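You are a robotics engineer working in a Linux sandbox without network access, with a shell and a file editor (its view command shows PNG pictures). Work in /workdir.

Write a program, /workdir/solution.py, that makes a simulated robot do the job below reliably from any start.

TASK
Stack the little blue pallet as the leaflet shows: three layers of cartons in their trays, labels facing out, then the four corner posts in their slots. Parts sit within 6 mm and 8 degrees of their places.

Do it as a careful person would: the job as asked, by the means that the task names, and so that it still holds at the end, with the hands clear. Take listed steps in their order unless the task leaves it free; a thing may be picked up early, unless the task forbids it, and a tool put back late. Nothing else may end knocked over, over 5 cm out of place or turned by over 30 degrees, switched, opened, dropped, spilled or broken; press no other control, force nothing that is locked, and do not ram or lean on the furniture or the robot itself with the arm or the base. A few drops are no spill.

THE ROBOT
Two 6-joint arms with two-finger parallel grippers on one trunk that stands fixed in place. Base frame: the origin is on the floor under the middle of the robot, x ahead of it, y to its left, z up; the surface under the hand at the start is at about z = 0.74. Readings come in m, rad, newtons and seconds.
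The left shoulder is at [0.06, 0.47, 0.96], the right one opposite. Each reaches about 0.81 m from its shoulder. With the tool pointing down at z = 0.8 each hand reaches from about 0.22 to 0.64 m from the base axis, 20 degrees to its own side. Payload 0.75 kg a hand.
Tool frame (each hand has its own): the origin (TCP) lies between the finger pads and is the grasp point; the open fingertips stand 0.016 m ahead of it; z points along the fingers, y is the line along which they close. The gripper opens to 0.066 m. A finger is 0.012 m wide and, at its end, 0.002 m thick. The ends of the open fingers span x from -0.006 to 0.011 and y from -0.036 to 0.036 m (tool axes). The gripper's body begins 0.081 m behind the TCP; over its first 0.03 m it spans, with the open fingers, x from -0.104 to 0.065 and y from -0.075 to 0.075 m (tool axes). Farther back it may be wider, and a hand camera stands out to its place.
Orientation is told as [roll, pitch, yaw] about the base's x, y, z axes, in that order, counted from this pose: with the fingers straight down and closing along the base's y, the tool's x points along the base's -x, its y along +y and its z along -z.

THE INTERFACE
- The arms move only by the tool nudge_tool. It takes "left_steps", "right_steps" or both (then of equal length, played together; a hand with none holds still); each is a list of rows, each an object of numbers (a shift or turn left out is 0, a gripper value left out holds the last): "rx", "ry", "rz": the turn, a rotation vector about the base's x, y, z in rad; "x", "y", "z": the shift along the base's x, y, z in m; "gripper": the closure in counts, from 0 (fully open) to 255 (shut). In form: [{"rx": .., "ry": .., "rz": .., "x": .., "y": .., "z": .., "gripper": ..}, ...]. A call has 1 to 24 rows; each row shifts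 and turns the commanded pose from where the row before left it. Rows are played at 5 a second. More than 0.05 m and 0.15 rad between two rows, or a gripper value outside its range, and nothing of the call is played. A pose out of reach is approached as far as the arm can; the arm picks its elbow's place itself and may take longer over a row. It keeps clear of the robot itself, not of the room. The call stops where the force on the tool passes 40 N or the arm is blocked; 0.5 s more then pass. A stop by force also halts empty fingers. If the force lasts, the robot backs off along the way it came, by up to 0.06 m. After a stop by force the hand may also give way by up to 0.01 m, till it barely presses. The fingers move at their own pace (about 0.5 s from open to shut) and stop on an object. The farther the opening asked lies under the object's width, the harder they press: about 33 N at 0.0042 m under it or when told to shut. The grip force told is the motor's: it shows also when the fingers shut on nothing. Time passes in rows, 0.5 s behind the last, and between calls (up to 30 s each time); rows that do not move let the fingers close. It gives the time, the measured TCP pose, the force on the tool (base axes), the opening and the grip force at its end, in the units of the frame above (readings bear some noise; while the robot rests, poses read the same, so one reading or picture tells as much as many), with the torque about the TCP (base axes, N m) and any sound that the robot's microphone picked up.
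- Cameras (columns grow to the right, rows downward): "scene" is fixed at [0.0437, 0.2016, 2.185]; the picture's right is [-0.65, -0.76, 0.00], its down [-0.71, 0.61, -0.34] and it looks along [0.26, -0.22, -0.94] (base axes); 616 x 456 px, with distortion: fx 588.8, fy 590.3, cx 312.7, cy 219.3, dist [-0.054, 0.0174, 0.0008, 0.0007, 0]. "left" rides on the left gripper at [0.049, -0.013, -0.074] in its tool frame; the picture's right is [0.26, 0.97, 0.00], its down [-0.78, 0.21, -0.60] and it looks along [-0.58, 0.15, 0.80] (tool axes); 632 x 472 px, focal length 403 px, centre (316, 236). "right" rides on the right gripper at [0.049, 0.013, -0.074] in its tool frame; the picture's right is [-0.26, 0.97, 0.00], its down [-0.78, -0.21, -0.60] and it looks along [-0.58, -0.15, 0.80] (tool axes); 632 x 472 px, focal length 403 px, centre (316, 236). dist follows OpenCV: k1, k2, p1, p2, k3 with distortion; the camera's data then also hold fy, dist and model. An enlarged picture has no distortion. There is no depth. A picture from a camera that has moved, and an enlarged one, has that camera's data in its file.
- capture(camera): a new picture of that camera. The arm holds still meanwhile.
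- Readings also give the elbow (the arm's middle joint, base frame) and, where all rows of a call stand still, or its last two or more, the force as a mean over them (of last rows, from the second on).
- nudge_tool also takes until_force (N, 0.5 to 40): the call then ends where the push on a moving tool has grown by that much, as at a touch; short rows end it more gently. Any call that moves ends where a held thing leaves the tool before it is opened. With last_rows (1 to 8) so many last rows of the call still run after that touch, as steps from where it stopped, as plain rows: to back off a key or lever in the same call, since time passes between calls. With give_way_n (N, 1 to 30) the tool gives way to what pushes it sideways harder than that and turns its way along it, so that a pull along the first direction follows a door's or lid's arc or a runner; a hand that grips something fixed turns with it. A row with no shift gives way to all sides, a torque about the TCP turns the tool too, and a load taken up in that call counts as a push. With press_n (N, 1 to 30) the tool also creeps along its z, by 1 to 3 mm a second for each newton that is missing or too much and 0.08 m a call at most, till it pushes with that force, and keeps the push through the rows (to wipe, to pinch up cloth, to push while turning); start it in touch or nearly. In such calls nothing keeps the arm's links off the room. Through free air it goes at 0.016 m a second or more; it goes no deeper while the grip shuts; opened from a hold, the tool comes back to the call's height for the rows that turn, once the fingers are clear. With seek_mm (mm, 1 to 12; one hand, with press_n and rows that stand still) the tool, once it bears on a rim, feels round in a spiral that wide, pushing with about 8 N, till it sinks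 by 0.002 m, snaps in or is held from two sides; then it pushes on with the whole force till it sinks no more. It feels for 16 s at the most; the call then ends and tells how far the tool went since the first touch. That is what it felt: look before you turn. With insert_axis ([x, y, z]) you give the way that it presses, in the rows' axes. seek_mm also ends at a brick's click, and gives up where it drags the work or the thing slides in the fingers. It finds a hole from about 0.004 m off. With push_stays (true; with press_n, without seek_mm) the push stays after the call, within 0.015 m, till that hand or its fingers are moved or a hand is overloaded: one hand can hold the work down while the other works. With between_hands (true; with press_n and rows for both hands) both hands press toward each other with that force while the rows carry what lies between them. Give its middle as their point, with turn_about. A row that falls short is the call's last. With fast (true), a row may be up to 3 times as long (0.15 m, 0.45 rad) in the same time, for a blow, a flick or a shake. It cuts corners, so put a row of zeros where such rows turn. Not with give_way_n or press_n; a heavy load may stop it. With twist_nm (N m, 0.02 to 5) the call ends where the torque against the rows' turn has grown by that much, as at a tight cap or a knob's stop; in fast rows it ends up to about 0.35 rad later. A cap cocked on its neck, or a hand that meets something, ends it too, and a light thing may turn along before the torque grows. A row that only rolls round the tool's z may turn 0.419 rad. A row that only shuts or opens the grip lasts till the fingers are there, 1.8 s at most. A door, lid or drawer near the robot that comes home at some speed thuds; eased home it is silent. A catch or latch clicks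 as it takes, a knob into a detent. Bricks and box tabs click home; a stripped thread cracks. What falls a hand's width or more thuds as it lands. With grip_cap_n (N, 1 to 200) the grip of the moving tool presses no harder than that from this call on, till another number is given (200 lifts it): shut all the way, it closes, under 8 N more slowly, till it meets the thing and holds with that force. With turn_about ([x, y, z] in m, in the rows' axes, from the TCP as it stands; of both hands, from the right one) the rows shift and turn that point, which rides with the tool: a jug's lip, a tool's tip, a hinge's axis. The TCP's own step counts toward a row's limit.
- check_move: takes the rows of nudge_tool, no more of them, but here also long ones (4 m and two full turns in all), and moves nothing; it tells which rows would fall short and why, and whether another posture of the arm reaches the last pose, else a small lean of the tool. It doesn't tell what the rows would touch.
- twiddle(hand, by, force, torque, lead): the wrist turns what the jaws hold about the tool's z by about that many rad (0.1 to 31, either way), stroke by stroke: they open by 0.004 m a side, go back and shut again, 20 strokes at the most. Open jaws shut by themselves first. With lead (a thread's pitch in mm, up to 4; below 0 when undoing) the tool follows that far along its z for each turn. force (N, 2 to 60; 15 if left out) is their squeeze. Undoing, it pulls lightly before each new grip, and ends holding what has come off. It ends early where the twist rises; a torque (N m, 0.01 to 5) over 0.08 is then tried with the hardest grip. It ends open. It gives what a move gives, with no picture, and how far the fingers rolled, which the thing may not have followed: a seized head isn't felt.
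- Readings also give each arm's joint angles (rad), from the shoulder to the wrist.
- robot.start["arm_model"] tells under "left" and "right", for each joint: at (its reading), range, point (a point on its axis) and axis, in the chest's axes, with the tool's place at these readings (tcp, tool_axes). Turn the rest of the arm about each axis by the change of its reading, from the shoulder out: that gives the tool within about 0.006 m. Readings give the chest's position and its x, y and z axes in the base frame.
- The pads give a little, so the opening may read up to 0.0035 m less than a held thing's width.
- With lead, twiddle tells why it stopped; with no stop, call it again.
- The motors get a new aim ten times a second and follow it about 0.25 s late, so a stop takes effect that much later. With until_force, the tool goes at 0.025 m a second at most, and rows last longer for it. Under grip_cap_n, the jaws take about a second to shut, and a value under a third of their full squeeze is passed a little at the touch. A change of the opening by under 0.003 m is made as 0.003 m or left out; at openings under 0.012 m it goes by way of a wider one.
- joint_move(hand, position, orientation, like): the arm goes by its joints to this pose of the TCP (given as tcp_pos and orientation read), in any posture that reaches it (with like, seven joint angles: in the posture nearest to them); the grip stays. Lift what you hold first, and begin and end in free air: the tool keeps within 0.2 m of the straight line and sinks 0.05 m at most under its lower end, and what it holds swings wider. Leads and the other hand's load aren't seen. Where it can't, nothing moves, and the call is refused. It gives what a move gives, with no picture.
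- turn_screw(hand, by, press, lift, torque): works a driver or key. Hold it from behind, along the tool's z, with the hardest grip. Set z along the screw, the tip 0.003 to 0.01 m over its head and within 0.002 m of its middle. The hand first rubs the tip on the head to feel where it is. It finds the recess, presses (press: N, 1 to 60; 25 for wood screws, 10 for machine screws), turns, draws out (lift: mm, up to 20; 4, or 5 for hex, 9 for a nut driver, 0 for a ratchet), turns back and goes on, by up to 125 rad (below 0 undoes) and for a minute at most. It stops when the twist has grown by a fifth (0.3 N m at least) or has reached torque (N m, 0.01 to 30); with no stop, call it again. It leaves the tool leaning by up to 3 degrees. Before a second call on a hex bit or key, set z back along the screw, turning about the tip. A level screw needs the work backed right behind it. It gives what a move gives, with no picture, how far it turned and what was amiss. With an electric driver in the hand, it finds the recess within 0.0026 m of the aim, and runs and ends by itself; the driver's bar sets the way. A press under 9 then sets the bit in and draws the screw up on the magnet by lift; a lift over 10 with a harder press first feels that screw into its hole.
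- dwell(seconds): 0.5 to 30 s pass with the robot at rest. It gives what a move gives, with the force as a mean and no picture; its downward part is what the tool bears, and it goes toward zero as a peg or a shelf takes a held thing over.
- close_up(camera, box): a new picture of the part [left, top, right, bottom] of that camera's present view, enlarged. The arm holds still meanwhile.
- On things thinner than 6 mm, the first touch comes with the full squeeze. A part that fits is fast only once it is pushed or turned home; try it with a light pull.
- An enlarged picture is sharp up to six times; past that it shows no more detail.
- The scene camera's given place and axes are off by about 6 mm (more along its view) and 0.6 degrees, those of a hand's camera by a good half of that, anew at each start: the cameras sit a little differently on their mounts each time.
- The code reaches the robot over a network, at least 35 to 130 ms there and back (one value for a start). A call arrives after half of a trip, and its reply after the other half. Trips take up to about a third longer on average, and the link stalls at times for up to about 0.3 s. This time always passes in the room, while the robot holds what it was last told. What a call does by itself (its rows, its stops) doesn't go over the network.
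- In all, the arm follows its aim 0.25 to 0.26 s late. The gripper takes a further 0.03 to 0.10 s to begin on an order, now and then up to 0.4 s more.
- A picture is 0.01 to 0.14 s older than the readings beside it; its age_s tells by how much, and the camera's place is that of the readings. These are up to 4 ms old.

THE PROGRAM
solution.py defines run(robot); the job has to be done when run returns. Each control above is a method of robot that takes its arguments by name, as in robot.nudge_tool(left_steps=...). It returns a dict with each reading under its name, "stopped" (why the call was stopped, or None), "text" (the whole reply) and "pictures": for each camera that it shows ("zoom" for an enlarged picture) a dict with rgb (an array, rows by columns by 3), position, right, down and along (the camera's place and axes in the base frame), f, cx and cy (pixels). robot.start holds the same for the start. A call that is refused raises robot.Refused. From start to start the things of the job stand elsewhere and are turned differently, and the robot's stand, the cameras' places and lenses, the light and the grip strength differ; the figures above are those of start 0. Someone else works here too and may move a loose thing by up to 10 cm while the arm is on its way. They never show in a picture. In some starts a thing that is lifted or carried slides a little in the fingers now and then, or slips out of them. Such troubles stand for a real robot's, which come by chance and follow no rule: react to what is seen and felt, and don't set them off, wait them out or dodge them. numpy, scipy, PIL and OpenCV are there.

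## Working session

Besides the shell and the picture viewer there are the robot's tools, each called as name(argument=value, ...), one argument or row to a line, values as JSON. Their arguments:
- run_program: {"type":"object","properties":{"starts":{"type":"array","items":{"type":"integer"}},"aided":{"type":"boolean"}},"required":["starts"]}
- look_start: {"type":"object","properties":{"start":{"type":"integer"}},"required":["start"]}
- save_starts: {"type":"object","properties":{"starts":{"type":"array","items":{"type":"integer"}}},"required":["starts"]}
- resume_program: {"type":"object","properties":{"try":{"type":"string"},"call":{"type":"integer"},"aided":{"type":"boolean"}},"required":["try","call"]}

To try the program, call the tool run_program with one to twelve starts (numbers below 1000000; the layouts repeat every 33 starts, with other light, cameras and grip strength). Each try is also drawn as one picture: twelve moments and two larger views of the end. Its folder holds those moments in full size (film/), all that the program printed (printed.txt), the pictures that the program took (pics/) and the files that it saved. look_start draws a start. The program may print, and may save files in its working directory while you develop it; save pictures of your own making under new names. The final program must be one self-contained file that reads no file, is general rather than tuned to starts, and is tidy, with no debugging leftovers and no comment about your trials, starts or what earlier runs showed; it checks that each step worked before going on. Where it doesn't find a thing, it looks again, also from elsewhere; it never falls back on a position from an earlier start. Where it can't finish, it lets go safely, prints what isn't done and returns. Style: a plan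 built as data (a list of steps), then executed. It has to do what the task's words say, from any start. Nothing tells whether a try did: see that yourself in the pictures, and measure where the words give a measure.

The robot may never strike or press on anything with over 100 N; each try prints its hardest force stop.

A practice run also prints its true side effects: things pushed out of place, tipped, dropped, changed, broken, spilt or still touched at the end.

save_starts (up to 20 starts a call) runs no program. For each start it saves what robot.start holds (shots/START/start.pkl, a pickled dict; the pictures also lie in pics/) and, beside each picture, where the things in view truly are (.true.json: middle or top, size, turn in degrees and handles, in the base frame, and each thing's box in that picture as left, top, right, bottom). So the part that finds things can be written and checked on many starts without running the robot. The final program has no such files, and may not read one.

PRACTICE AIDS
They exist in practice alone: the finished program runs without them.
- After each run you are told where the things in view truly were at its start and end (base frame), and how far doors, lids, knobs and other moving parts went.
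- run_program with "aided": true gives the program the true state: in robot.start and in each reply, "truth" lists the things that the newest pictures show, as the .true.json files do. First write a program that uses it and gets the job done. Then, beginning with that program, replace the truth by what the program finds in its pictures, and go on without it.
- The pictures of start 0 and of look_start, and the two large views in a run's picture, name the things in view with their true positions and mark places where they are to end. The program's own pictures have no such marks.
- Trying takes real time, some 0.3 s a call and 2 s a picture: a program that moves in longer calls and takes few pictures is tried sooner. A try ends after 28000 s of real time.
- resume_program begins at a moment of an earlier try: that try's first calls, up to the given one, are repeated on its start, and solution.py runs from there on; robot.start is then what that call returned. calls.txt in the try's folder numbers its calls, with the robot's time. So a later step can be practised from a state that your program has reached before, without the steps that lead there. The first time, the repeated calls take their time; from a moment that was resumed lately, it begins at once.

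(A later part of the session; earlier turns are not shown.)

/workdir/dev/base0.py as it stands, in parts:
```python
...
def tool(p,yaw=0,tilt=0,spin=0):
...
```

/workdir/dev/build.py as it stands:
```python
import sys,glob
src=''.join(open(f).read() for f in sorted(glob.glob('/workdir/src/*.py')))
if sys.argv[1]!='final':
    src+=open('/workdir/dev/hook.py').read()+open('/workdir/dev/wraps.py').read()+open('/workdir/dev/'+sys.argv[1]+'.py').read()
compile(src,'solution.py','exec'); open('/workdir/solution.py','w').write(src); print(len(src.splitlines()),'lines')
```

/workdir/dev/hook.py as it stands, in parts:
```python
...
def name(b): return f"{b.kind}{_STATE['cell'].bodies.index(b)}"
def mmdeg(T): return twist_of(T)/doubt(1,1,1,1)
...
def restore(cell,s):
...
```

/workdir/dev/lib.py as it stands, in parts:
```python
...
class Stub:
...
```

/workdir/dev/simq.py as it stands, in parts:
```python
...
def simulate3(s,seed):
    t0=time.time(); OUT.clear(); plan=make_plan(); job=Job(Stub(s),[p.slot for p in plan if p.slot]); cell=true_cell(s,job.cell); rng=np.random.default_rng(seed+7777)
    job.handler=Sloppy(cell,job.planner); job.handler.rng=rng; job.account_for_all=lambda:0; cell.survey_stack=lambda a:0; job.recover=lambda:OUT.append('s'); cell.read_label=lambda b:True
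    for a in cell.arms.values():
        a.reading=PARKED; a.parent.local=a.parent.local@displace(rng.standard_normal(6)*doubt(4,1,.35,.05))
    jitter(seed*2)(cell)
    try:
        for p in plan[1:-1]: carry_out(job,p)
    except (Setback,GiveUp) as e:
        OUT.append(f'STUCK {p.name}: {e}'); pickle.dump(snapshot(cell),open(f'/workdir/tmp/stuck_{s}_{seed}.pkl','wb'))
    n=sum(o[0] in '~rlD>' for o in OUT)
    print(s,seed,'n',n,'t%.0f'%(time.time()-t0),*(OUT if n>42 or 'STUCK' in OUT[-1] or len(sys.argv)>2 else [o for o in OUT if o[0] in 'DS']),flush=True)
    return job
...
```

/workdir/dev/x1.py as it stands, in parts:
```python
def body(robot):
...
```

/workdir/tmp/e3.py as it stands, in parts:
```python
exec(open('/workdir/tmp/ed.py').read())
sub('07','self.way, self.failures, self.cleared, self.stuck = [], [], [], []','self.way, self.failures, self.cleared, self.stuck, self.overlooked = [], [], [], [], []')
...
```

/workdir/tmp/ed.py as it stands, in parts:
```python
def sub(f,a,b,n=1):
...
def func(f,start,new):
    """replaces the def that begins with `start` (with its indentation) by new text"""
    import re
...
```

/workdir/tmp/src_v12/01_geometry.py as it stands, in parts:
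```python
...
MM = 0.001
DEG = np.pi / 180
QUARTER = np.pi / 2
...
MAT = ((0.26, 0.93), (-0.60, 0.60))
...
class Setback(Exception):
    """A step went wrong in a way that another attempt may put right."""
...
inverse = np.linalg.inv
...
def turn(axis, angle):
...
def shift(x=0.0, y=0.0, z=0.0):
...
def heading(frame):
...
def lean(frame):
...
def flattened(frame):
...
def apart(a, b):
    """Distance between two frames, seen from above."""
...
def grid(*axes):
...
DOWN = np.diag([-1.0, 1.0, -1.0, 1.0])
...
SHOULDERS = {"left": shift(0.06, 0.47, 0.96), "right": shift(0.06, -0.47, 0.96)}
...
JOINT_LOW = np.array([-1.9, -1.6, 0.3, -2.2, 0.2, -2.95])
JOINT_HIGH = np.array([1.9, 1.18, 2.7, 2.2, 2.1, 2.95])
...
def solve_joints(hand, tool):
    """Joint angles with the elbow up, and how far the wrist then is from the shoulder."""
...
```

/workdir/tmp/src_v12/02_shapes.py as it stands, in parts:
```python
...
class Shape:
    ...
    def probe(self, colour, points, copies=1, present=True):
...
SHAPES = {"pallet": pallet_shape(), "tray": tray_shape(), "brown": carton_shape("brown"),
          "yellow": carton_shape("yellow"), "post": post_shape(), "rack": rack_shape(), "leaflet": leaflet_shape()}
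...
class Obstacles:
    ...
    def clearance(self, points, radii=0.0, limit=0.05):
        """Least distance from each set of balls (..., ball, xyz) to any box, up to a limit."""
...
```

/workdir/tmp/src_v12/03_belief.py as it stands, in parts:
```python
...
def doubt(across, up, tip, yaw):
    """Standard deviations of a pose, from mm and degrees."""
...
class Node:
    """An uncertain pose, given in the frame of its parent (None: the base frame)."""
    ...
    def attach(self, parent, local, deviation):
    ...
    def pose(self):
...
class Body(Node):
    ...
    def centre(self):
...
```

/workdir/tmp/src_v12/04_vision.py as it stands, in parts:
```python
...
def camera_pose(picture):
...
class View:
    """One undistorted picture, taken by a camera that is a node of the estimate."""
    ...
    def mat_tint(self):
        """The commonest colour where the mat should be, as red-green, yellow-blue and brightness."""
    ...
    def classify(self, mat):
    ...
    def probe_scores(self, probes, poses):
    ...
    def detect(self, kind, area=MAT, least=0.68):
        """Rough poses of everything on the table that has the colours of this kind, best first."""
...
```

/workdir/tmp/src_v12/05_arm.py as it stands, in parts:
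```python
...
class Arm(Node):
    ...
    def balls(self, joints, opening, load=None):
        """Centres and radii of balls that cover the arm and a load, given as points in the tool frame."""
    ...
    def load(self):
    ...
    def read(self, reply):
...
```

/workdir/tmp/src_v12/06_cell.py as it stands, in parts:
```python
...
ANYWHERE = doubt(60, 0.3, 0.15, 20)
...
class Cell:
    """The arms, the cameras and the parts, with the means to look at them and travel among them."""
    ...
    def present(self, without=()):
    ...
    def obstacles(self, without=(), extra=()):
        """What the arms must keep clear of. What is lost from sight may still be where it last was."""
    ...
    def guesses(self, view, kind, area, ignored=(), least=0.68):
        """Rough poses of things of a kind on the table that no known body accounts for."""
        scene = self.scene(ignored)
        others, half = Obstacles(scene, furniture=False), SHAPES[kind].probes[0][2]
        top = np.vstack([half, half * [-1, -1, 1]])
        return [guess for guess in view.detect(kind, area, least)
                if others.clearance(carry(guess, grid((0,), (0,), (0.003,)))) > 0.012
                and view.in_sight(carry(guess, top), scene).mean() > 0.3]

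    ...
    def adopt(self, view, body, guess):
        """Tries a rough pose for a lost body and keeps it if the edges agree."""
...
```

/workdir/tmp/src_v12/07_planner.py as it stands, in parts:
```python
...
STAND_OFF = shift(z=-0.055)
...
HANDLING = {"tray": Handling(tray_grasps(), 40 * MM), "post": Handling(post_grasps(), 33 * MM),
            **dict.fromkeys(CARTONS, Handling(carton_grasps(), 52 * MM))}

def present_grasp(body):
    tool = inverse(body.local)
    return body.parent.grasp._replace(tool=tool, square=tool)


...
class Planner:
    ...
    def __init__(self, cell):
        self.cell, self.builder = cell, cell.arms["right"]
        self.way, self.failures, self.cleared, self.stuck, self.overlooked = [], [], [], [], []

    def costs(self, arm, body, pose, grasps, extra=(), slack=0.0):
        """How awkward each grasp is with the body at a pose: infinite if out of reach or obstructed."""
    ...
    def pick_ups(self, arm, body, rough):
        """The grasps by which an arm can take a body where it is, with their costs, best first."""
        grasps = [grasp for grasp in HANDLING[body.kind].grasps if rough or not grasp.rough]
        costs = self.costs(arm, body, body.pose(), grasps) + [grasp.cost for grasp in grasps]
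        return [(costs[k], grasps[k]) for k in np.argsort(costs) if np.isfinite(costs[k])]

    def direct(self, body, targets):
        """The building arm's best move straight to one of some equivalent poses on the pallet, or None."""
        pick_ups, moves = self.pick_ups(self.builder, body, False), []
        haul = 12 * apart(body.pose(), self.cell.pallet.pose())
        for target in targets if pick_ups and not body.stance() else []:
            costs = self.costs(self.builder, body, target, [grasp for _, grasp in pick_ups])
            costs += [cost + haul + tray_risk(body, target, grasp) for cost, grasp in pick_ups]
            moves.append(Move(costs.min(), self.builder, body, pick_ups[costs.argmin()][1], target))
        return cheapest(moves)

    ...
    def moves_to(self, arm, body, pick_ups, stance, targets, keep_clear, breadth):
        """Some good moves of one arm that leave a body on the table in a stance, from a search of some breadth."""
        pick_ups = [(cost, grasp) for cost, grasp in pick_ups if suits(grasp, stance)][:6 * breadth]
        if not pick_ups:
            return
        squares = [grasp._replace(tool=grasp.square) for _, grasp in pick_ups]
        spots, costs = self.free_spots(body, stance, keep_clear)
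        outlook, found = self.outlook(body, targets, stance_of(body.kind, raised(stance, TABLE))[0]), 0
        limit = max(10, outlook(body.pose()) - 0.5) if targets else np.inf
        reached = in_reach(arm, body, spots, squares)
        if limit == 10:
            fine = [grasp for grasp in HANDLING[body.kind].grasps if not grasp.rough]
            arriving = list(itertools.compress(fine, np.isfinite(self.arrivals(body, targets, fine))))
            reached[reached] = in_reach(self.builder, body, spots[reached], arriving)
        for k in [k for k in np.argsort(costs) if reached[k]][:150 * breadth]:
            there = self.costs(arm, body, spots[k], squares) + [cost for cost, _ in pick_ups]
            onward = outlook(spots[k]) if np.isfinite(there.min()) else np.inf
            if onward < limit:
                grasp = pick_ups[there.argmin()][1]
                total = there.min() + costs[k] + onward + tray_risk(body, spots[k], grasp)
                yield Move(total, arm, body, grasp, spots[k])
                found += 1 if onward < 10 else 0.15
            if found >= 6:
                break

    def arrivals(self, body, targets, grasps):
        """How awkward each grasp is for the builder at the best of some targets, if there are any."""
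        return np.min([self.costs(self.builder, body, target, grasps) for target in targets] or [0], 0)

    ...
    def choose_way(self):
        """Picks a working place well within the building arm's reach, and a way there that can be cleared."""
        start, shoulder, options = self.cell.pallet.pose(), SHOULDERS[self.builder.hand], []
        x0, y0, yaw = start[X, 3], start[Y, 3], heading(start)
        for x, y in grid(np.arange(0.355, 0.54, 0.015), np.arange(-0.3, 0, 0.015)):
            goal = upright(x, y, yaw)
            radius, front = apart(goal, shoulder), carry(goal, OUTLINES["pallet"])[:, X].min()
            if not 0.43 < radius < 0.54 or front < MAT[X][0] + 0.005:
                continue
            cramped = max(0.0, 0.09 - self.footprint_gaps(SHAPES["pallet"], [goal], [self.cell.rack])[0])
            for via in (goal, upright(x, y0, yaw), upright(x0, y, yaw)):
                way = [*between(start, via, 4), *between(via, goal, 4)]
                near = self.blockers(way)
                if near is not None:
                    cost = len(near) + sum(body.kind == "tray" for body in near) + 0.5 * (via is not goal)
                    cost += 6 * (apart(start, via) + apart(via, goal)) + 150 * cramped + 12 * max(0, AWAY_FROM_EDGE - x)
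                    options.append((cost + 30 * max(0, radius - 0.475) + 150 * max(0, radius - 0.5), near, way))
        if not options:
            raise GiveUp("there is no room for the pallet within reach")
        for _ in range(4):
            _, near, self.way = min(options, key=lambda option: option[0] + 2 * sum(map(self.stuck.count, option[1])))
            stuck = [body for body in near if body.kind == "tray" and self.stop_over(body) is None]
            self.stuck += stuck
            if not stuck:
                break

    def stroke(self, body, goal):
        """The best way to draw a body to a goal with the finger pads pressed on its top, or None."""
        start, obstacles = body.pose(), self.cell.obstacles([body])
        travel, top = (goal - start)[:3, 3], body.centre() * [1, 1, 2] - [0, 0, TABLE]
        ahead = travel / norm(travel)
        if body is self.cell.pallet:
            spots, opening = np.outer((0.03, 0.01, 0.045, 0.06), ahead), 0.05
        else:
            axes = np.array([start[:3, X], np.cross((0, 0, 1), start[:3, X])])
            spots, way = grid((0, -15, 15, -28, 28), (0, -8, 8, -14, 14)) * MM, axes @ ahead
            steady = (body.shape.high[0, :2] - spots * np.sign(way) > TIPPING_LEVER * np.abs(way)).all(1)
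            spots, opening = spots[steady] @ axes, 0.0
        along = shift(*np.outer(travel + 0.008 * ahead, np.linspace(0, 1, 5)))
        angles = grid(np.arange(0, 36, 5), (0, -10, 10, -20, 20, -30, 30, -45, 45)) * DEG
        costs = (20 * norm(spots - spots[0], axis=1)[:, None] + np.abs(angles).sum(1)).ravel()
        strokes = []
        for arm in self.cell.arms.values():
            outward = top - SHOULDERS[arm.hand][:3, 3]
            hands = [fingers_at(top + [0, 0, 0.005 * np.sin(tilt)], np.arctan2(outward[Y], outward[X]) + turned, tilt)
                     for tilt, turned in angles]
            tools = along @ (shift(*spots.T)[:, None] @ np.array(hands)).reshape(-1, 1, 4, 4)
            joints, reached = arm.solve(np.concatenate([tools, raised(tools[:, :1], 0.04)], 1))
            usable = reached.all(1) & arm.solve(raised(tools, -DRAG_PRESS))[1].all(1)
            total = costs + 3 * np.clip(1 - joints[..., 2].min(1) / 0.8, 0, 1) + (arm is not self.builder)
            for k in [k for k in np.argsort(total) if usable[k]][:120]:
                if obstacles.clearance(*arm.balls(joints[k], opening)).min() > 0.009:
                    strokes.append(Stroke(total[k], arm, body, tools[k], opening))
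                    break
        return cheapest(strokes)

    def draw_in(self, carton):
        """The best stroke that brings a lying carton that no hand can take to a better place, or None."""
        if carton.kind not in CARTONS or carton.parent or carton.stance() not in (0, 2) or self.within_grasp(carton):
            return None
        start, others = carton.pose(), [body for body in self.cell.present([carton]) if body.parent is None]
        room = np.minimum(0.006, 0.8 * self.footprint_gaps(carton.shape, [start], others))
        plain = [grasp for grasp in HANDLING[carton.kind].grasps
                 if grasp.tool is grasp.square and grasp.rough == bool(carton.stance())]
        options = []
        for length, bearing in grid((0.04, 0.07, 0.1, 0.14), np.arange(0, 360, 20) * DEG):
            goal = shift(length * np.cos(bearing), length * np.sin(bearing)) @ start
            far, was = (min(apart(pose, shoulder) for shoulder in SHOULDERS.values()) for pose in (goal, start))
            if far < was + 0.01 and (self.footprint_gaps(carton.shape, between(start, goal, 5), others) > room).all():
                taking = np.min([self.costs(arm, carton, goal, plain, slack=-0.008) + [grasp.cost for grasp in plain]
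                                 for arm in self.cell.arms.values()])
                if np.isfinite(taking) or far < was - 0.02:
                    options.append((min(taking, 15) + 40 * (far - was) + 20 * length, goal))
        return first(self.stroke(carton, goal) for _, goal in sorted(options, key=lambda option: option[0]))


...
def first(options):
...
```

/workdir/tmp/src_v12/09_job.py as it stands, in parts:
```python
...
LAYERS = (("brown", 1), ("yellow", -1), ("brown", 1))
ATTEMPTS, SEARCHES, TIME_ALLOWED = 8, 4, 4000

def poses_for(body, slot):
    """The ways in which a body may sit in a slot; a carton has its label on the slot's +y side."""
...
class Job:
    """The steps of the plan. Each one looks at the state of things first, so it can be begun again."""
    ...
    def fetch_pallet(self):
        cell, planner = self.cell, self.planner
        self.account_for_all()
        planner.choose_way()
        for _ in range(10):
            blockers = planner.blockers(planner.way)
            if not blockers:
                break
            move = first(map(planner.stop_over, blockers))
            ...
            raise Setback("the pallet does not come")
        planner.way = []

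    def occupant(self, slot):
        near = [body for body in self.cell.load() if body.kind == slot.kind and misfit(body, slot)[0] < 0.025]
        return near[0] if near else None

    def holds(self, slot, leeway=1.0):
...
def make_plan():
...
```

View /workdir/tmp/t4420.png

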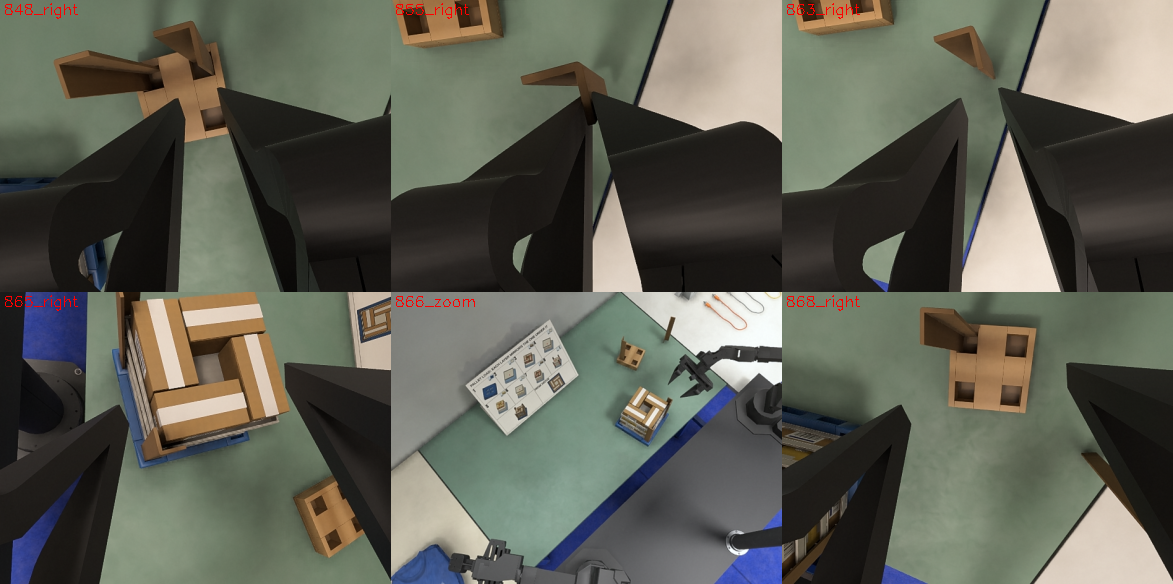

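```bash
cd /workdir; pkill -f simq.py; cat > tmp/x4.py <<'EOF'
exec(open('/workdir/dev/lib.py').read())
log=lambda *a:None
def stuck(s,seed):
    global job,cell,p,plan
    plan=make_plan(); job=Job(Stub(s),[x.slot for x in plan if x.slot]); cell=job.cell; _STATE['cell']=cell; p=job.planner
    restore(cell,pickle.load(open(f'tmp/stuck_{s}_{seed}.pkl','rb')))
if __name__=='__main__':
  for s,seed,step in ((6,3072,'carton 4 of layer 2'),(13,3079,'post 3')):
    stuck(s,seed); slot=[x.slot for x in plan if x.name==step][0]
    print('pallet',cell.pallet.centre(),heading(cell.pallet.pose())/DEG,apart(cell.pallet.pose(),SHOULDERS['right']),'rack',cell.rack.centre(),heading(cell.rack.pose())/DEG,'leaf',cell.leaflet.centre(),'base',mmdeg(inverse(SHOULDERS['right'])@p.builder.parent.local))
    for b in cell.present(cell.load()):
        if b.kind==slot.kind:
            T=[cell.pallet.pose()@q for q in poses_for(b,slot)]; fine=[g for g in HANDLING[b.kind].grasps if not g.rough]
            print(name(b),b.centre(),heading(b.pose())/DEG,'pickups',len(p.pick_ups(p.builder,b,True)),'arrivals',np.isfinite(p.arrivals(b,T,fine)).sum(),len(fine),T[0][:3,3])
            if b.kind=='post':
                tools=T[0]@np.array([g.tool for g in fine]); L=np.concatenate([shift(z=.033*np.array([[0],[.3],[1]]))@tools,[tools@STAND_OFF]]); j,span=solve_joints('right',SHOULDERS['right']@inverse(p.builder.parent.local)@L)
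                print(np.round(span.max(0),3)); print([round(lean(g.tool@DOWN)/DEG) for g in fine]); print(((j>JOINT_LOW)&(j<JOINT_HIGH)).all((0,2)))
                c,r=p.builder.balls(j,.015); print(np.round(cell.obstacles([b]).clearance(c,r+.006*(r>0),.02).min(0)/MM,1))
EOF
python tmp/x4.py
```

```text
pallet [ 0.4  -0.14  0.76] -88.45335357820548 0.4734540631798877 rack [ 0.61 -0.33  0.75] 12.992453393786212 leaf [0.82 0.08 0.87] base [-2.5  -4.53 -0.75 -0.67  0.16  0.09]
yellow8 [ 0.76 -0.23  0.76] -115.8424971649272 pickups 0 arrivals 18 126 [ 0.42 -0.18  0.82]
pallet [ 0.39 -0.09  0.76] -116.46423679742855 0.5006692287824369 rack [ 0.6  -0.33  0.75] 14.664291966228488 leaf [0.8  0.04 0.87] base [ 3.63 -2.35 -1.13  0.28 -0.52  0.02]
post18 [ 0.62 -0.29  0.83] 14.664291966228488 pickups 7 arrivals 0 10 [0.35 0.01 0.75]
[0.59 0.6  0.56 0.61 0.53 0.61 0.51 0.61 0.49 0.62]
[0, 0, 6, 6, 12, 12, 18, 18, 24, 24]
[False  True False False False False False False False False]
[7.1 7.1 6.6 6.6 6.1 6.1 5.6 5.6 5.1 5.1]
post21 [ 0.6  -0.49  0.83] -118.26762382589278 pickups 26 arrivals 0 10 [0.35 0.01 0.75]
[0.59 0.6  0.56 0.61 0.53 0.61 0.51 0.61 0.49 0.62]
[0, 0, 6, 6, 12, 12, 18, 18, 24, 24]
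[False  True False False False False False False False False]
[7.1 7.1 6.6 6.6 6.1 6.1 5.6 5.6 5.1 5.1]
```

```bash
cd /workdir; sed -n '/^def rack_shape/,/^def /p' src/02_shapes.py; grep -n "def probe" -A8 src/02_shapes.py; sed -n '/    def detect(/,/    def label_ev/p' src/04_vision.py | head -75; grep -n "def vacancy" -A14 src/04_vision.py; grep -n "def frames" -A8 src/04_vision.py; cat runs/035_start4420/pics/868_right.json | head -c 700; grep -n "^JOINT_LOW" -A3 src/01_geometry.py
```

```text
def rack_shape():
    shape = Shape(4)
    shape.box((-50, -50, 0), (50, 50, 27.5), "wood")
    shape.probe("brown", grid((0, 22, 45), (10, 45), (27.5,)), copies=4)
    shape.probe("card", np.vstack([grid((31,), (40,), (70, 110, 160)), grid((40,), (31,), (70, 110, 160))]), 4)
    ring = grid(np.linspace(-45, 45, 4), (-62, 62), (14,))
    shape.probe("brown", np.vstack([ring, ring[:, [1, 0, 2]]]), present=False)
    return shape


def leaflet_shape():
27:    def probe(self, colour, points, copies=1, present=True):
28-        for k in range(copies):
29-            frame = turn(Z, 2 * np.pi * k / copies) @ self.mount
30-            self.probes.append((colour, present, carry(frame, points * MM)))
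31-
32-    def outline(self, spacing=0.02):
33-        """Points along the edges of the solid boxes."""
34-        points = []
35-        for low, high in zip(self.low[self.solid], self.high[self.solid]):
    def detect(self, kind, area=MAT, least=0.68):
        """Rough poses of everything on the table that has the colours of this kind, best first."""
        shape = SHAPES[kind]
        pitch = 4 * MM if kind in CARTONS else 6 * MM
        places = grid(*(np.arange(low, high, pitch) for low, high in area), (TABLE,))
        colour, _, points = shape.probes[0]
        hub = np.array([0, 0, points[:, Z].mean()])
        crowd = cv2.blur(self.colours[colour].astype(np.float32), (9, 9))
        ring = hub + carry(turn(Z, np.arange(4) * QUARTER), (points.mean(0) - hub)[None])[:, 0] * (kind == "pallet")
        pixels = self.project(places[:, None] + ring)[0]
        places = places[(self.shows(pixels) & (self.lookup(crowd, pixels) > 0.2)).sum(1) >= 2]
        yaws = np.arange(-21, 22, 3) if kind == "leaflet" else np.arange(0, 360 / shape.symmetry, 7.5)
        found = []
        for yaw in yaws * DEG:
            poses = upright(places[:, X], places[:, Y], yaw)
            poses = poses[self.probe_scores(shape.probes[:1] + shape.probes[-1:], poses) > 0.3]
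            found += [pair for pair in zip(self.probe_scores(shape.probes, poses), poses) if pair[0] > least]
        chosen = []
        for _, pose in sorted(found, key=lambda pair: -pair[0]):
            if all(apart(pose, other) > 0.04 for other in chosen):
                chosen.append(pose)
        return chosen

    def colour_evidence(self, kind, pose, scene):
        """Positive if a carton shows the colour of its kind rather than the other one; the nearer, the surer."""
        points = carry(pose, BARE_CARD)
        pixels = self.project(points[self.in_sight(points, scene)])[0]
        own, card = (np.count_nonzero(self.lookup(self.colours[colour], pixels)) for colour in (kind, "card"))
        return (2 * own - card) / 12 * min(MM * self.focal / norm((pose - self.camera.pose())[:3, 3]), 1) ** 2

    def label_evidence(self, pose, scene):
213:    def vacancy(self, shape, pose, others):
214-        """The share of a shape's image that shows the bare mat instead."""
215-        corners = np.clip(self.project(carry(pose, shape.corners()))[0], 0, self.size)
216-        pixels = grid(*np.linspace(corners.min(0), corners.max(0), 18).T)
217-        eye, rays = self.camera.pose()[:3, 3], self.rays(pixels)
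218-        own = self.shows(pixels) & (cast(eye, rays, [(shape, pose)])[0] < cast(eye, rays, others)[0])
219-        return np.count_nonzero(self.lookup(self.colours["mat"], pixels[own])) / (own.sum() + 20)
220-
221-    def probe_scores(self, probes, poses):
222-        shares, seen = [], 0
223-        for colour, present, points in probes:
224-            pixels = self.project(carry(poses, points))[0]
225-            shown = self.shows(pixels)
226-            hits = shown & (self.lookup(self.colours[colour], pixels) == present)
227-            shares.append((hits.sum(1) + 0.3) / (shown.sum(1) + 0.5))
62:    def frames(self, body):
63-        pixels, depth = self.project(carry(body.pose(), OUTLINES[body.kind]))
64-        return np.mean(self.shows(pixels) & (depth > 0)) > 0.1
65-
66-    def in_sight(self, points, scene):
67-        pixels, depth = self.project(points)
68-        met = cast(self.camera.pose()[:3, 3], self.rays(pixels), scene)[0]
69-        return self.shows(pixels) & (met > depth - 3 * MM)
70-
{"position": [0.6539, -0.2981, 1.0851], "right": [0.4693, -0.8823, -0.035], "down": [-0.8339, -0.4559, 0.3111], "along": [-0.2905, -0.1167, -0.9498], "f": 403.3, "cx": 316.0, "cy": 236.0, "age_s": 0.019}135:JOINT_LOW = np.array([-1.9, -1.6, 0.3, -2.2, 0.2, -2.95])
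136-JOINT_HIGH = np.array([1.9, 1.18, 2.7, 2.2, 2.1, 2.95])
137-REACH, FULL_STRETCH = 0.594, 0.604
138-FINGERTIP = np.array([6.0, 0.0, 15.5]) * MM
```

```bash
cd /workdir; cat > tmp/e4.py <<'EOF'
exec(open('/workdir/tmp/ed.py').read())
sub('04_','''    def detect(self, kind, area=MAT, least=0.68):
        """Rough poses of everything on the table that has the colours of this kind, best first."""
        shape = SHAPES[kind]
''','''    def detect(self, kind, area=MAT, least=0.68, bare=False):
        """Rough poses of everything on the table that has the colours of this kind, best first.
        A bare rack need not show its posts."""
        shape = SHAPES[kind]
        probes = [probe for probe in shape.probes if not (bare and probe[0] == "card")]
''')
sub('04_','self.probe_scores(shape.probes[:1] + shape.probes[-1:], poses)','self.probe_scores(probes[:1] + probes[-1:], poses)')
sub('04_','zip(self.probe_scores(shape.probes, poses), poses)','zip(self.probe_scores(probes, poses), poses)')
sub('06','''        return [guess for guess in view.detect(kind, area, least)
''','''        bare = kind == "rack" and sum(body.parent is self.rack for body in self.bodies) < 4
        return [guess for guess in view.detect(kind, area, least, bare)
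''')
sub('07','def stroke(self, body, goal):','def stroke(self, body, goal, flattest=35):')
sub('07','grid(np.arange(0, 36, 5), (0,','grid(np.arange(0, flattest + 1, 5), (0,')
sub('07','''        return first(self.stroke(carton, goal) for _, goal in sorted(options, key=lambda option: option[0]))
''','''        options.sort(key=lambda option: option[0])
        return first(self.stroke(carton, goal, flattest) for flattest in (35, 50) for _, goal in options)
''')
sub('07','''            costs = self.costs(self.builder, body, target, [grasp for _, grasp in pick_ups])
''','''            costs = self.costs(self.builder, body, target, [grasp for _, grasp in pick_ups], slack=slack)
''')
sub('07','''        haul = 12 * apart(body.pose(), self.cell.pallet.pose())
''','''        haul, slack = 12 * apart(body.pose(), self.cell.pallet.pose()), self.slack_needed(body, targets)
''')
func('07','    def arrivals(','''    def slack_needed(self, body, targets):
        """The builder may stretch a little farther for targets that it cannot reach otherwise."""
        easy = any(np.isfinite(self.costs(self.builder, body, target, fine_grasps(body))).any() for target in targets)
        return 0.0 if easy else 0.006

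    def arrivals(self, body, targets, grasps):
        """How awkward each grasp is for the builder at the best of some targets, if there are any."""
        slack = self.slack_needed(body, targets)
        return np.min([self.costs(self.builder, body, target, grasps, slack=slack) for target in targets] or [0], 0)
''')
sub('07','''            fine = [grasp for grasp in HANDLING[body.kind].grasps if not grasp.rough]
''','''            fine = fine_grasps(body)
''')
sub('07','''        grasps = [grasp for grasp in HANDLING[body.kind].grasps if rough or not grasp.rough]
''','''        grasps = HANDLING[body.kind].grasps if rough else fine_grasps(body)
''')
sub('07','''def present_grasp(''','''def fine_grasps(body):
    return [grasp for grasp in HANDLING[body.kind].grasps if not grasp.rough]


def present_grasp(''')
EOF
python tmp/e4.py
cat > tmp/x5.py <<'EOF'
exec(open('/workdir/dev/lib.py').read())
log=lambda *a:None
racks=pickle.load(open('/workdir/tmp/racks.pkl','rb')); r0=flattened(racks[31]['rack']); print('rack at start',r0[:2,3],heading(r0)/DEG)
P='runs/035_start4420/pics/'
for f in ('843_zoom','866_zoom','868_right','870_zoom','871_zoom','872_zoom','873_zoom','961_right','964_zoom','966_zoom'):
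    cell=Cell(Stub(4420)); pic=json.load(open(P+f+'.json')); pic['rgb']=cv2.imread(P+f+'.png')[:,:,::-1].copy()
    pic={k:np.array(v) if isinstance(v,list) else v for k,v in pic.items()}
    node=Node(cell.belief,None,camera_pose(pic),doubt(7,14,2,2)); v=View(pic,node); v.classify(v.mat_tint())
    cell.rack.local=r0
    for b in cell.bodies[-3:]: b.attach(None,shift(),ANYWHERE); b.lost=True
    old=v.detect('rack'); G=cell.guesses(v,'rack',MAT); res=[]
    for g in G:
        best=None
        for k in range(4):
            cell.rack.lost=True; cell.rack.local=r0@turn(Z,k*QUARTER)
            res.append(int(cell.adopt(v,cell.rack,g)))
    print(f,'old',len(old),'new',[(np.round(g[:2,3],3).tolist(),round(heading(g)/DEG)) for g in G],res)
EOF
python tmp/x5.py & (timeout 200 python dev/simq.py "[(6,3072),(13,3079)]" v); wait
```

```text
rack at start [ 0.62 -0.29] 23.39305654055479
843_zoom old 1 new [([0.608, -0.288], 30), ([0.392, -0.192], 15), ([0.434, -0.18], 15), ([0.422, -0.138], 15), ([0.38, -0.15], 15)] [1, 1, 1, 1, 0, 0, 0, 0, 0, 0, 0, 0, 0, 0, 0, 0, 0, 0, 0, 0]
866_zoom old 1 new [([0.632, -0.294], 23), ([0.392, -0.186], 23), ([0.434, -0.18], 15), ([0.416, -0.138], 15), ([0.614, -0.258], 30)] [1, 1, 1, 1, 0, 0, 0, 0, 0, 0, 0, 0, 0, 0, 0, 0, 0, 0, 0, 0]
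868_right old 0 new [([0.644, -0.312], 23), ([0.662, -0.258], 23)] [1, 1, 1, 1, 0, 0, 0, 0]
870_zoom old 1 new [([0.632, -0.294], 23), ([0.392, -0.186], 23), ([0.434, -0.18], 15), ([0.416, -0.138], 15), ([0.614, -0.258], 30)] [1, 1, 1, 1, 0, 0, 0, 0, 0, 0, 0, 0, 0, 0, 0, 0, 0, 0, 0, 0]
871_zoom old 1 new [([0.632, -0.3], 23), ([0.392, -0.186], 23), ([0.434, -0.18], 15), ([0.416, -0.138], 15), ([0.614, -0.264], 23)] [1, 1, 1, 1, 0, 0, 0, 0, 0, 0, 0, 0, 0, 0, 0, 0, 0, 0, 0, 0]
872_zoom old 1 new [([0.632, -0.3], 23), ([0.398, -0.186], 23), ([0.422, -0.144], 23), ([0.356, -0.108], 15), ([0.38, -0.15], 15), ([0.614, -0.264], 23)] [1, 1, 1, 1, 0, 0, 0, 0, 0, 0, 0, 0, 0, 0, 0, 0, 0, 0, 0, 0, 0, 0, 0, 0]
873_zoom old 0 new [([0.398, -0.186], 23), ([0.422, -0.138], 15), ([0.38, -0.15], 15)] [0, 0, 0, 0, 0, 0, 0, 0, 0, 0, 0, 0]
961_right old 0 new [([0.644, -0.312], 23)] [1, 1, 1, 1]
964_zoom old 1 new [([0.632, -0.294], 23), ([0.392, -0.186], 23), ([0.434, -0.18], 15), ([0.416, -0.138], 15), ([0.614, -0.258], 30)] [1, 1, 1, 1, 0, 0, 0, 0, 0, 0, 0, 0, 0, 0, 0, 0, 0, 0, 0, 0]
966_zoom old 1 new [([0.632, -0.3], 23), ([0.398, -0.186], 23), ([0.422, -0.144], 23), ([0.356, -0.108], 15), ([0.38, -0.15], 15), ([0.614, -0.264], 23)] [1, 1, 1, 1, 0, 0, 0, 0, 0, 0, 0, 0, 0, 0, 0, 0, 0, 0, 0, 0, 0, 0, 0, 0]
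6 3072 n 37 t12 ~rb10(0.48,-0.43) ~rb11(0.56,-0.48) ~rb15R(0.41,-0.53) > > rt4 rb10 rb11 rb15 ~lb17(0.36,0.02) rb17 ~lt3(0.38,0.07) rt3 ry6 Myellow7 s ry7 ~ry9R(0.61,-0.48) ry9 ~rp18R(0.48,-0.43) ~rp21R(0.61,-0.50) ~rp19(0.41,-0.33) DRAG-r-yellow8(142mm,side1.0,tilt50) ~ry8(0.56,-0.20) ry8 ~lt5(0.38,0.07) rt5 ~lb16(0.33,0.02) rb16 ~lb14(0.33,0.02) rb14 ~lb13(0.33,0.02) rb13 ~lb12(0.33,0.02) rb12 rp19 rp18 rp20 rp21
```

```bash
cd /workdir; sed -i "s/print(f,'old',len(old),'new'.*/print(f,'old',[(np.round(g[:2,3],3).tolist(),round(heading(g)\/DEG),np.round(v.probe_scores(SHAPES['rack'].probes,g[None]),2)) for g in old],'new',[(np.round(g[:2,3],3).tolist()) for g in G][:1],np.round(cell.rack.centre(),3))/" tmp/x5.py; python tmp/x5.py &
cd /workdir; cat > tmp/x6.py <<'EOF'
exec(open('/workdir/tmp/x4.py').read().split("if __name__")[0])
stuck(13,3079); slot=[x.slot for x in plan if x.name=='post 3'][0]
for b in cell.present(cell.load()):
    if b.kind=='post':
        T=[cell.pallet.pose()@q for q in poses_for(b,slot)]; fine=fine_grasps(b)
        tools=T[0]@np.array([g.tool for g in fine]); L=np.concatenate([shift(z=.033*np.array([[0],[.3],[1]]))@tools,[tools@STAND_OFF]]); j,span=solve_joints('right',SHOULDERS['right']@inverse(p.builder.parent.local)@L)
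        print(name(b),(span.max(0)*1000).round(1).tolist(),p.arrivals(b,T,fine)); print(j[0,:,5].round(2),j[0,:,3].round(2),j[0,:,4].round(2))
EOF
timeout 60 python tmp/x6.py; wait; grep -n "^def probe_scores\|    def probe_scores" -A12 src/04_vision.py | tail -5; python - <<'EOF'
import pickle
d=pickle.load(open('/workdir/shots/0/start.pkl','rb')); print([j['range'] for j in d['arm_model']['right']['joints']] if 'joints' in d['arm_model']['right'] else d['arm_model']['right'])
EOF
```

```text
post18 [585.9, 604.2, 559.1, 607.0, 534.3, 610.0, 511.9, 613.2, 489.5, 616.6] [inf inf inf inf inf inf inf inf inf inf]
[3.06 1.46 3.05 1.42 3.04 1.39 3.03 1.37 3.01 1.36] [0.01 0.   0.01 0.11 0.03 0.21 0.04 0.31 0.06 0.41] [1.5  1.6  1.31 1.62 1.13 1.66 0.96 1.69 0.79 1.74]
post21 [585.9, 604.2, 559.1, 607.0, 534.3, 610.0, 511.9, 613.2, 489.5, 616.6] [inf inf inf inf inf inf inf inf inf inf]
[3.06 1.46 3.05 1.42 3.04 1.39 3.03 1.37 3.01 1.36] [0.01 0.   0.01 0.11 0.03 0.21 0.04 0.31 0.06 0.41] [1.5  1.6  1.31 1.62 1.13 1.66 0.96 1.69 0.79 1.74]
rack at start [ 0.62 -0.29] 23.39305654055479
843_zoom old [([0.602, -0.276], 23, array([0.51]))] new [[0.608, -0.288]] [ 0.62 -0.29  0.75]
866_zoom old [([0.614, -0.264], 30, array([0.59]))] new [[0.632, -0.294]] [ 0.62 -0.29  0.75]
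868_right old [] new [[0.644, -0.312]] [ 0.62 -0.29  0.75]
870_zoom old [([0.614, -0.264], 30, array([0.59]))] new [[0.632, -0.294]] [ 0.62 -0.29  0.75]
871_zoom old [([0.614, -0.258], 30, array([0.68]))] new [[0.632, -0.3]] [ 0.62 -0.29  0.75]
872_zoom old [([0.614, -0.258], 30, array([0.6]))] new [[0.632, -0.3]] [ 0.62 -0.29  0.75]
873_zoom old [] new [[0.398, -0.186]] [ 0.62 -0.29  0.75]
961_right old [] new [[0.644, -0.312]] [ 0.64 -0.3   0.75]
964_zoom old [([0.614, -0.264], 30, array([0.59]))] new [[0.632, -0.294]] [ 0.62 -0.29  0.75]
966_zoom old [([0.614, -0.258], 30, array([0.59]))] new [[0.632, -0.3]] [ 0.62 -0.29  0.75]
229-        return np.where(seen > 0.6, 0.7 * np.mean(shares, 0) + 0.3 * np.min(shares, 0), 0)
230-
231-    def detect(self, kind, area=MAT, least=0.68, bare=False):
232-        """Rough poses of everything on the table that has the colours of this kind, best first.
233-        A bare rack need not show its posts."""
{'at': [0.66532, -0.05742, 0.0, 1.55544, 0.00087, 1.65824, 0.66218], 'range': [[-3.05433, 3.05433], [-1.81514, 1.22173], [0.0, 0.0], [0.03491, 3.10669], [-3.05433, 3.05433], [-1.8326, 2.19911], [-3.05433, 3.05433]], 'point': [[0.06, -0.47, -0.048], [0.06, -0.47, 0.0], [0.06, -0.47, 0.0], [0.0932, -0.4439, 0.3029], [0.2502, -0.3208, 0.3174], [0.3286, -0.2592, 0.3247], [0.3274, -0.2601, 0.22]], 'axis': [[0.0, 0.0, 1.0], [-0.6173, 0.7867, 0.0], [0.0, 0.0, 0.0], [-0.6173, 0.7867, 0.0], [0.7846, 0.6157, 0.0726], [-0.6174, 0.7867, 0.0009], [-0.0121, -0.0084, -0.9999]], 'slides': [False, False, False, False, False, False, False], 'tcp': [0.3263, -0.2609, 0.125], 'tool_axes': [[-0.9999, -0.0024, 0.0113], [-0.0025, 1.0, -0.0083], [-0.0113, -0.0083, -0.9999]]}
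```

```bash
cd /workdir; cat > tmp/e5.py <<'EOF'
exec(open('/workdir/tmp/ed.py').read())
sub('07','''        self.cell, self.builder = cell, cell.arms["right"]
''','''        self.cell, self.builder, self.farthest = cell, cell.arms["right"], 0.5
''')
sub('07','''                    options.append((cost + 30 * max(0, radius - 0.475) + 150 * max(0, radius - 0.5), near, way))
''','''                    cost += 30 * max(0, radius - 0.475) + 150 * max(0, radius - self.farthest)
                    options.append((cost, near, way))
''')
sub('09','''        planner.way = []
''','''        planner.way = []
        corners = [cell.pallet.pose() @ slot.pose for slot in self.slots if slot.kind == "post"]
        if planner.farthest > CLOSE_BY and any(planner.slack_needed(cell.bodies[-1], [corner]) for corner in corners):
            planner.farthest = CLOSE_BY
            raise Setback("a corner of the pallet is hard to reach")
''')
sub('09','ATTEMPTS, SEARCHES, TIME_ALLOWED = 8, 4, 4000','ATTEMPTS, SEARCHES, TIME_ALLOWED, CLOSE_BY = 8, 4, 4000, 0.46')
EOF
python tmp/e5.py; sed -i "s/job.recover=lambda:OUT.append('s')/job.recover=lambda:OUT.append('s' if cell.load() else 'S%.2f'%job.planner.farthest)/" dev/simq.py
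timeout 150 python dev/simq.py "[(13,3079)]" v > tmp/sa.txt 2>&1 && timeout 130 python dev/simq.py "[(s,4000+s) for s in range(0,33,2)]" >> tmp/sa.txt 2>&1 &
cd /workdir; timeout 150 python dev/simq.py "[(s,5000+s) for s in range(1,33,2)]" > tmp/sb.txt 2>&1; wait; cat tmp/sa.txt tmp/sb.txt | cut -c1-700 | awk '{ if (NF>5) print; else printf "%s:%s:%s ", $1,$4,$5 }'; python dev/build.py final; python tmp/lint.py
```

```text
13 3079 n 39 t13 ~rt4(0.38,-0.58) ~ry9(0.36,-0.25) ~rb10(0.61,-0.53) ~rb11(0.56,-0.20) ~rb17(0.36,-0.40) > > S0.46 ~ry8(0.53,-0.58) ~ry9(0.33,-0.30) > rt4 Mbrown11 s ~rb11R(0.41,-0.53) rb17 rb11 rb10 Mbrown16 s ~lb16(0.33,-0.00) rb16 ~lt3(0.43,0.05) rt3 ry9 Myellow7 s ry7 ry6 ry8 ~lt5(0.38,0.05) rt5 ~lb15(0.33,-0.00) rb15 ~lb14(0.33,-0.00) rb14 ~lb12(0.36,0.02) rb12 ~lb13(0.33,-0.00) rb13 rp19 rp20 ~rp18R(0.46,-0.40) rp18 ~rp21R(0.61,-0.50) rp21
0 4000 n 32 t12 S0.50 DRAG-r-yellow6(142mm,side1.0,tilt35)
2:31:t9 4:33:t13 6 4006 n 37 t13 DRAG-r-yellow8(142mm,side1.0,tilt50)
8:30:t11 10:30:t12 12:31:t12 14:30:t11 16:31:t11 18:35:t17 1:28:t10 3 5003 n 32 t13 S0.50
5 5005 n 30 t11 S0.50
7:31:t10 9:29:t10 11:31:t13 13:35:t12 15:34:t10 17:35:t16 19:31:t10 21 5021 n 32 t14 S0.50
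23:32:t14 2466 lines
once: []
undefined: set()
```

```bash
cd /workdir; wc -l solution.py; python tmp/lint.py; grep -n "TIME_ALLOWED" solution.py; head -30 solution.py
```

```text
2466 solution.py
once: []
undefined: set()
2229:ATTEMPTS, SEARCHES, TIME_ALLOWED, CLOSE_BY = 8, 4, 4000, 0.46
2441:        if job.planner.builder.clock > TIME_ALLOWED:
"""Stack the model pallet: three trays of four cartons each, then the four corner posts.

One running estimate holds the joint offsets of both arms, the mounts of the cameras and the pose
of every part. Each picture corrects it by matching the edges of known shapes, and every move is
planned and checked against it. The job itself is a list of steps, built in `make_plan`.
"""
import contextlib
import functools
import itertools
from collections import namedtuple

import cv2
import numpy as np
from scipy.linalg import eigh
from scipy.ndimage import gaussian_filter, maximum_filter
from scipy.spatial.transform import Rotation

MM = 0.001
DEG = np.pi / 180
QUARTER = np.pi / 2
X, Y, Z = range(3)
TABLE = 0.74
MAT = ((0.26, 0.93), (-0.60, 0.60))
AWAY_FROM_EDGE = 0.4
RANDOM = np.random.default_rng(0)


class Setback(Exception):
    """A step went wrong in a way that another attempt may put right."""
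```

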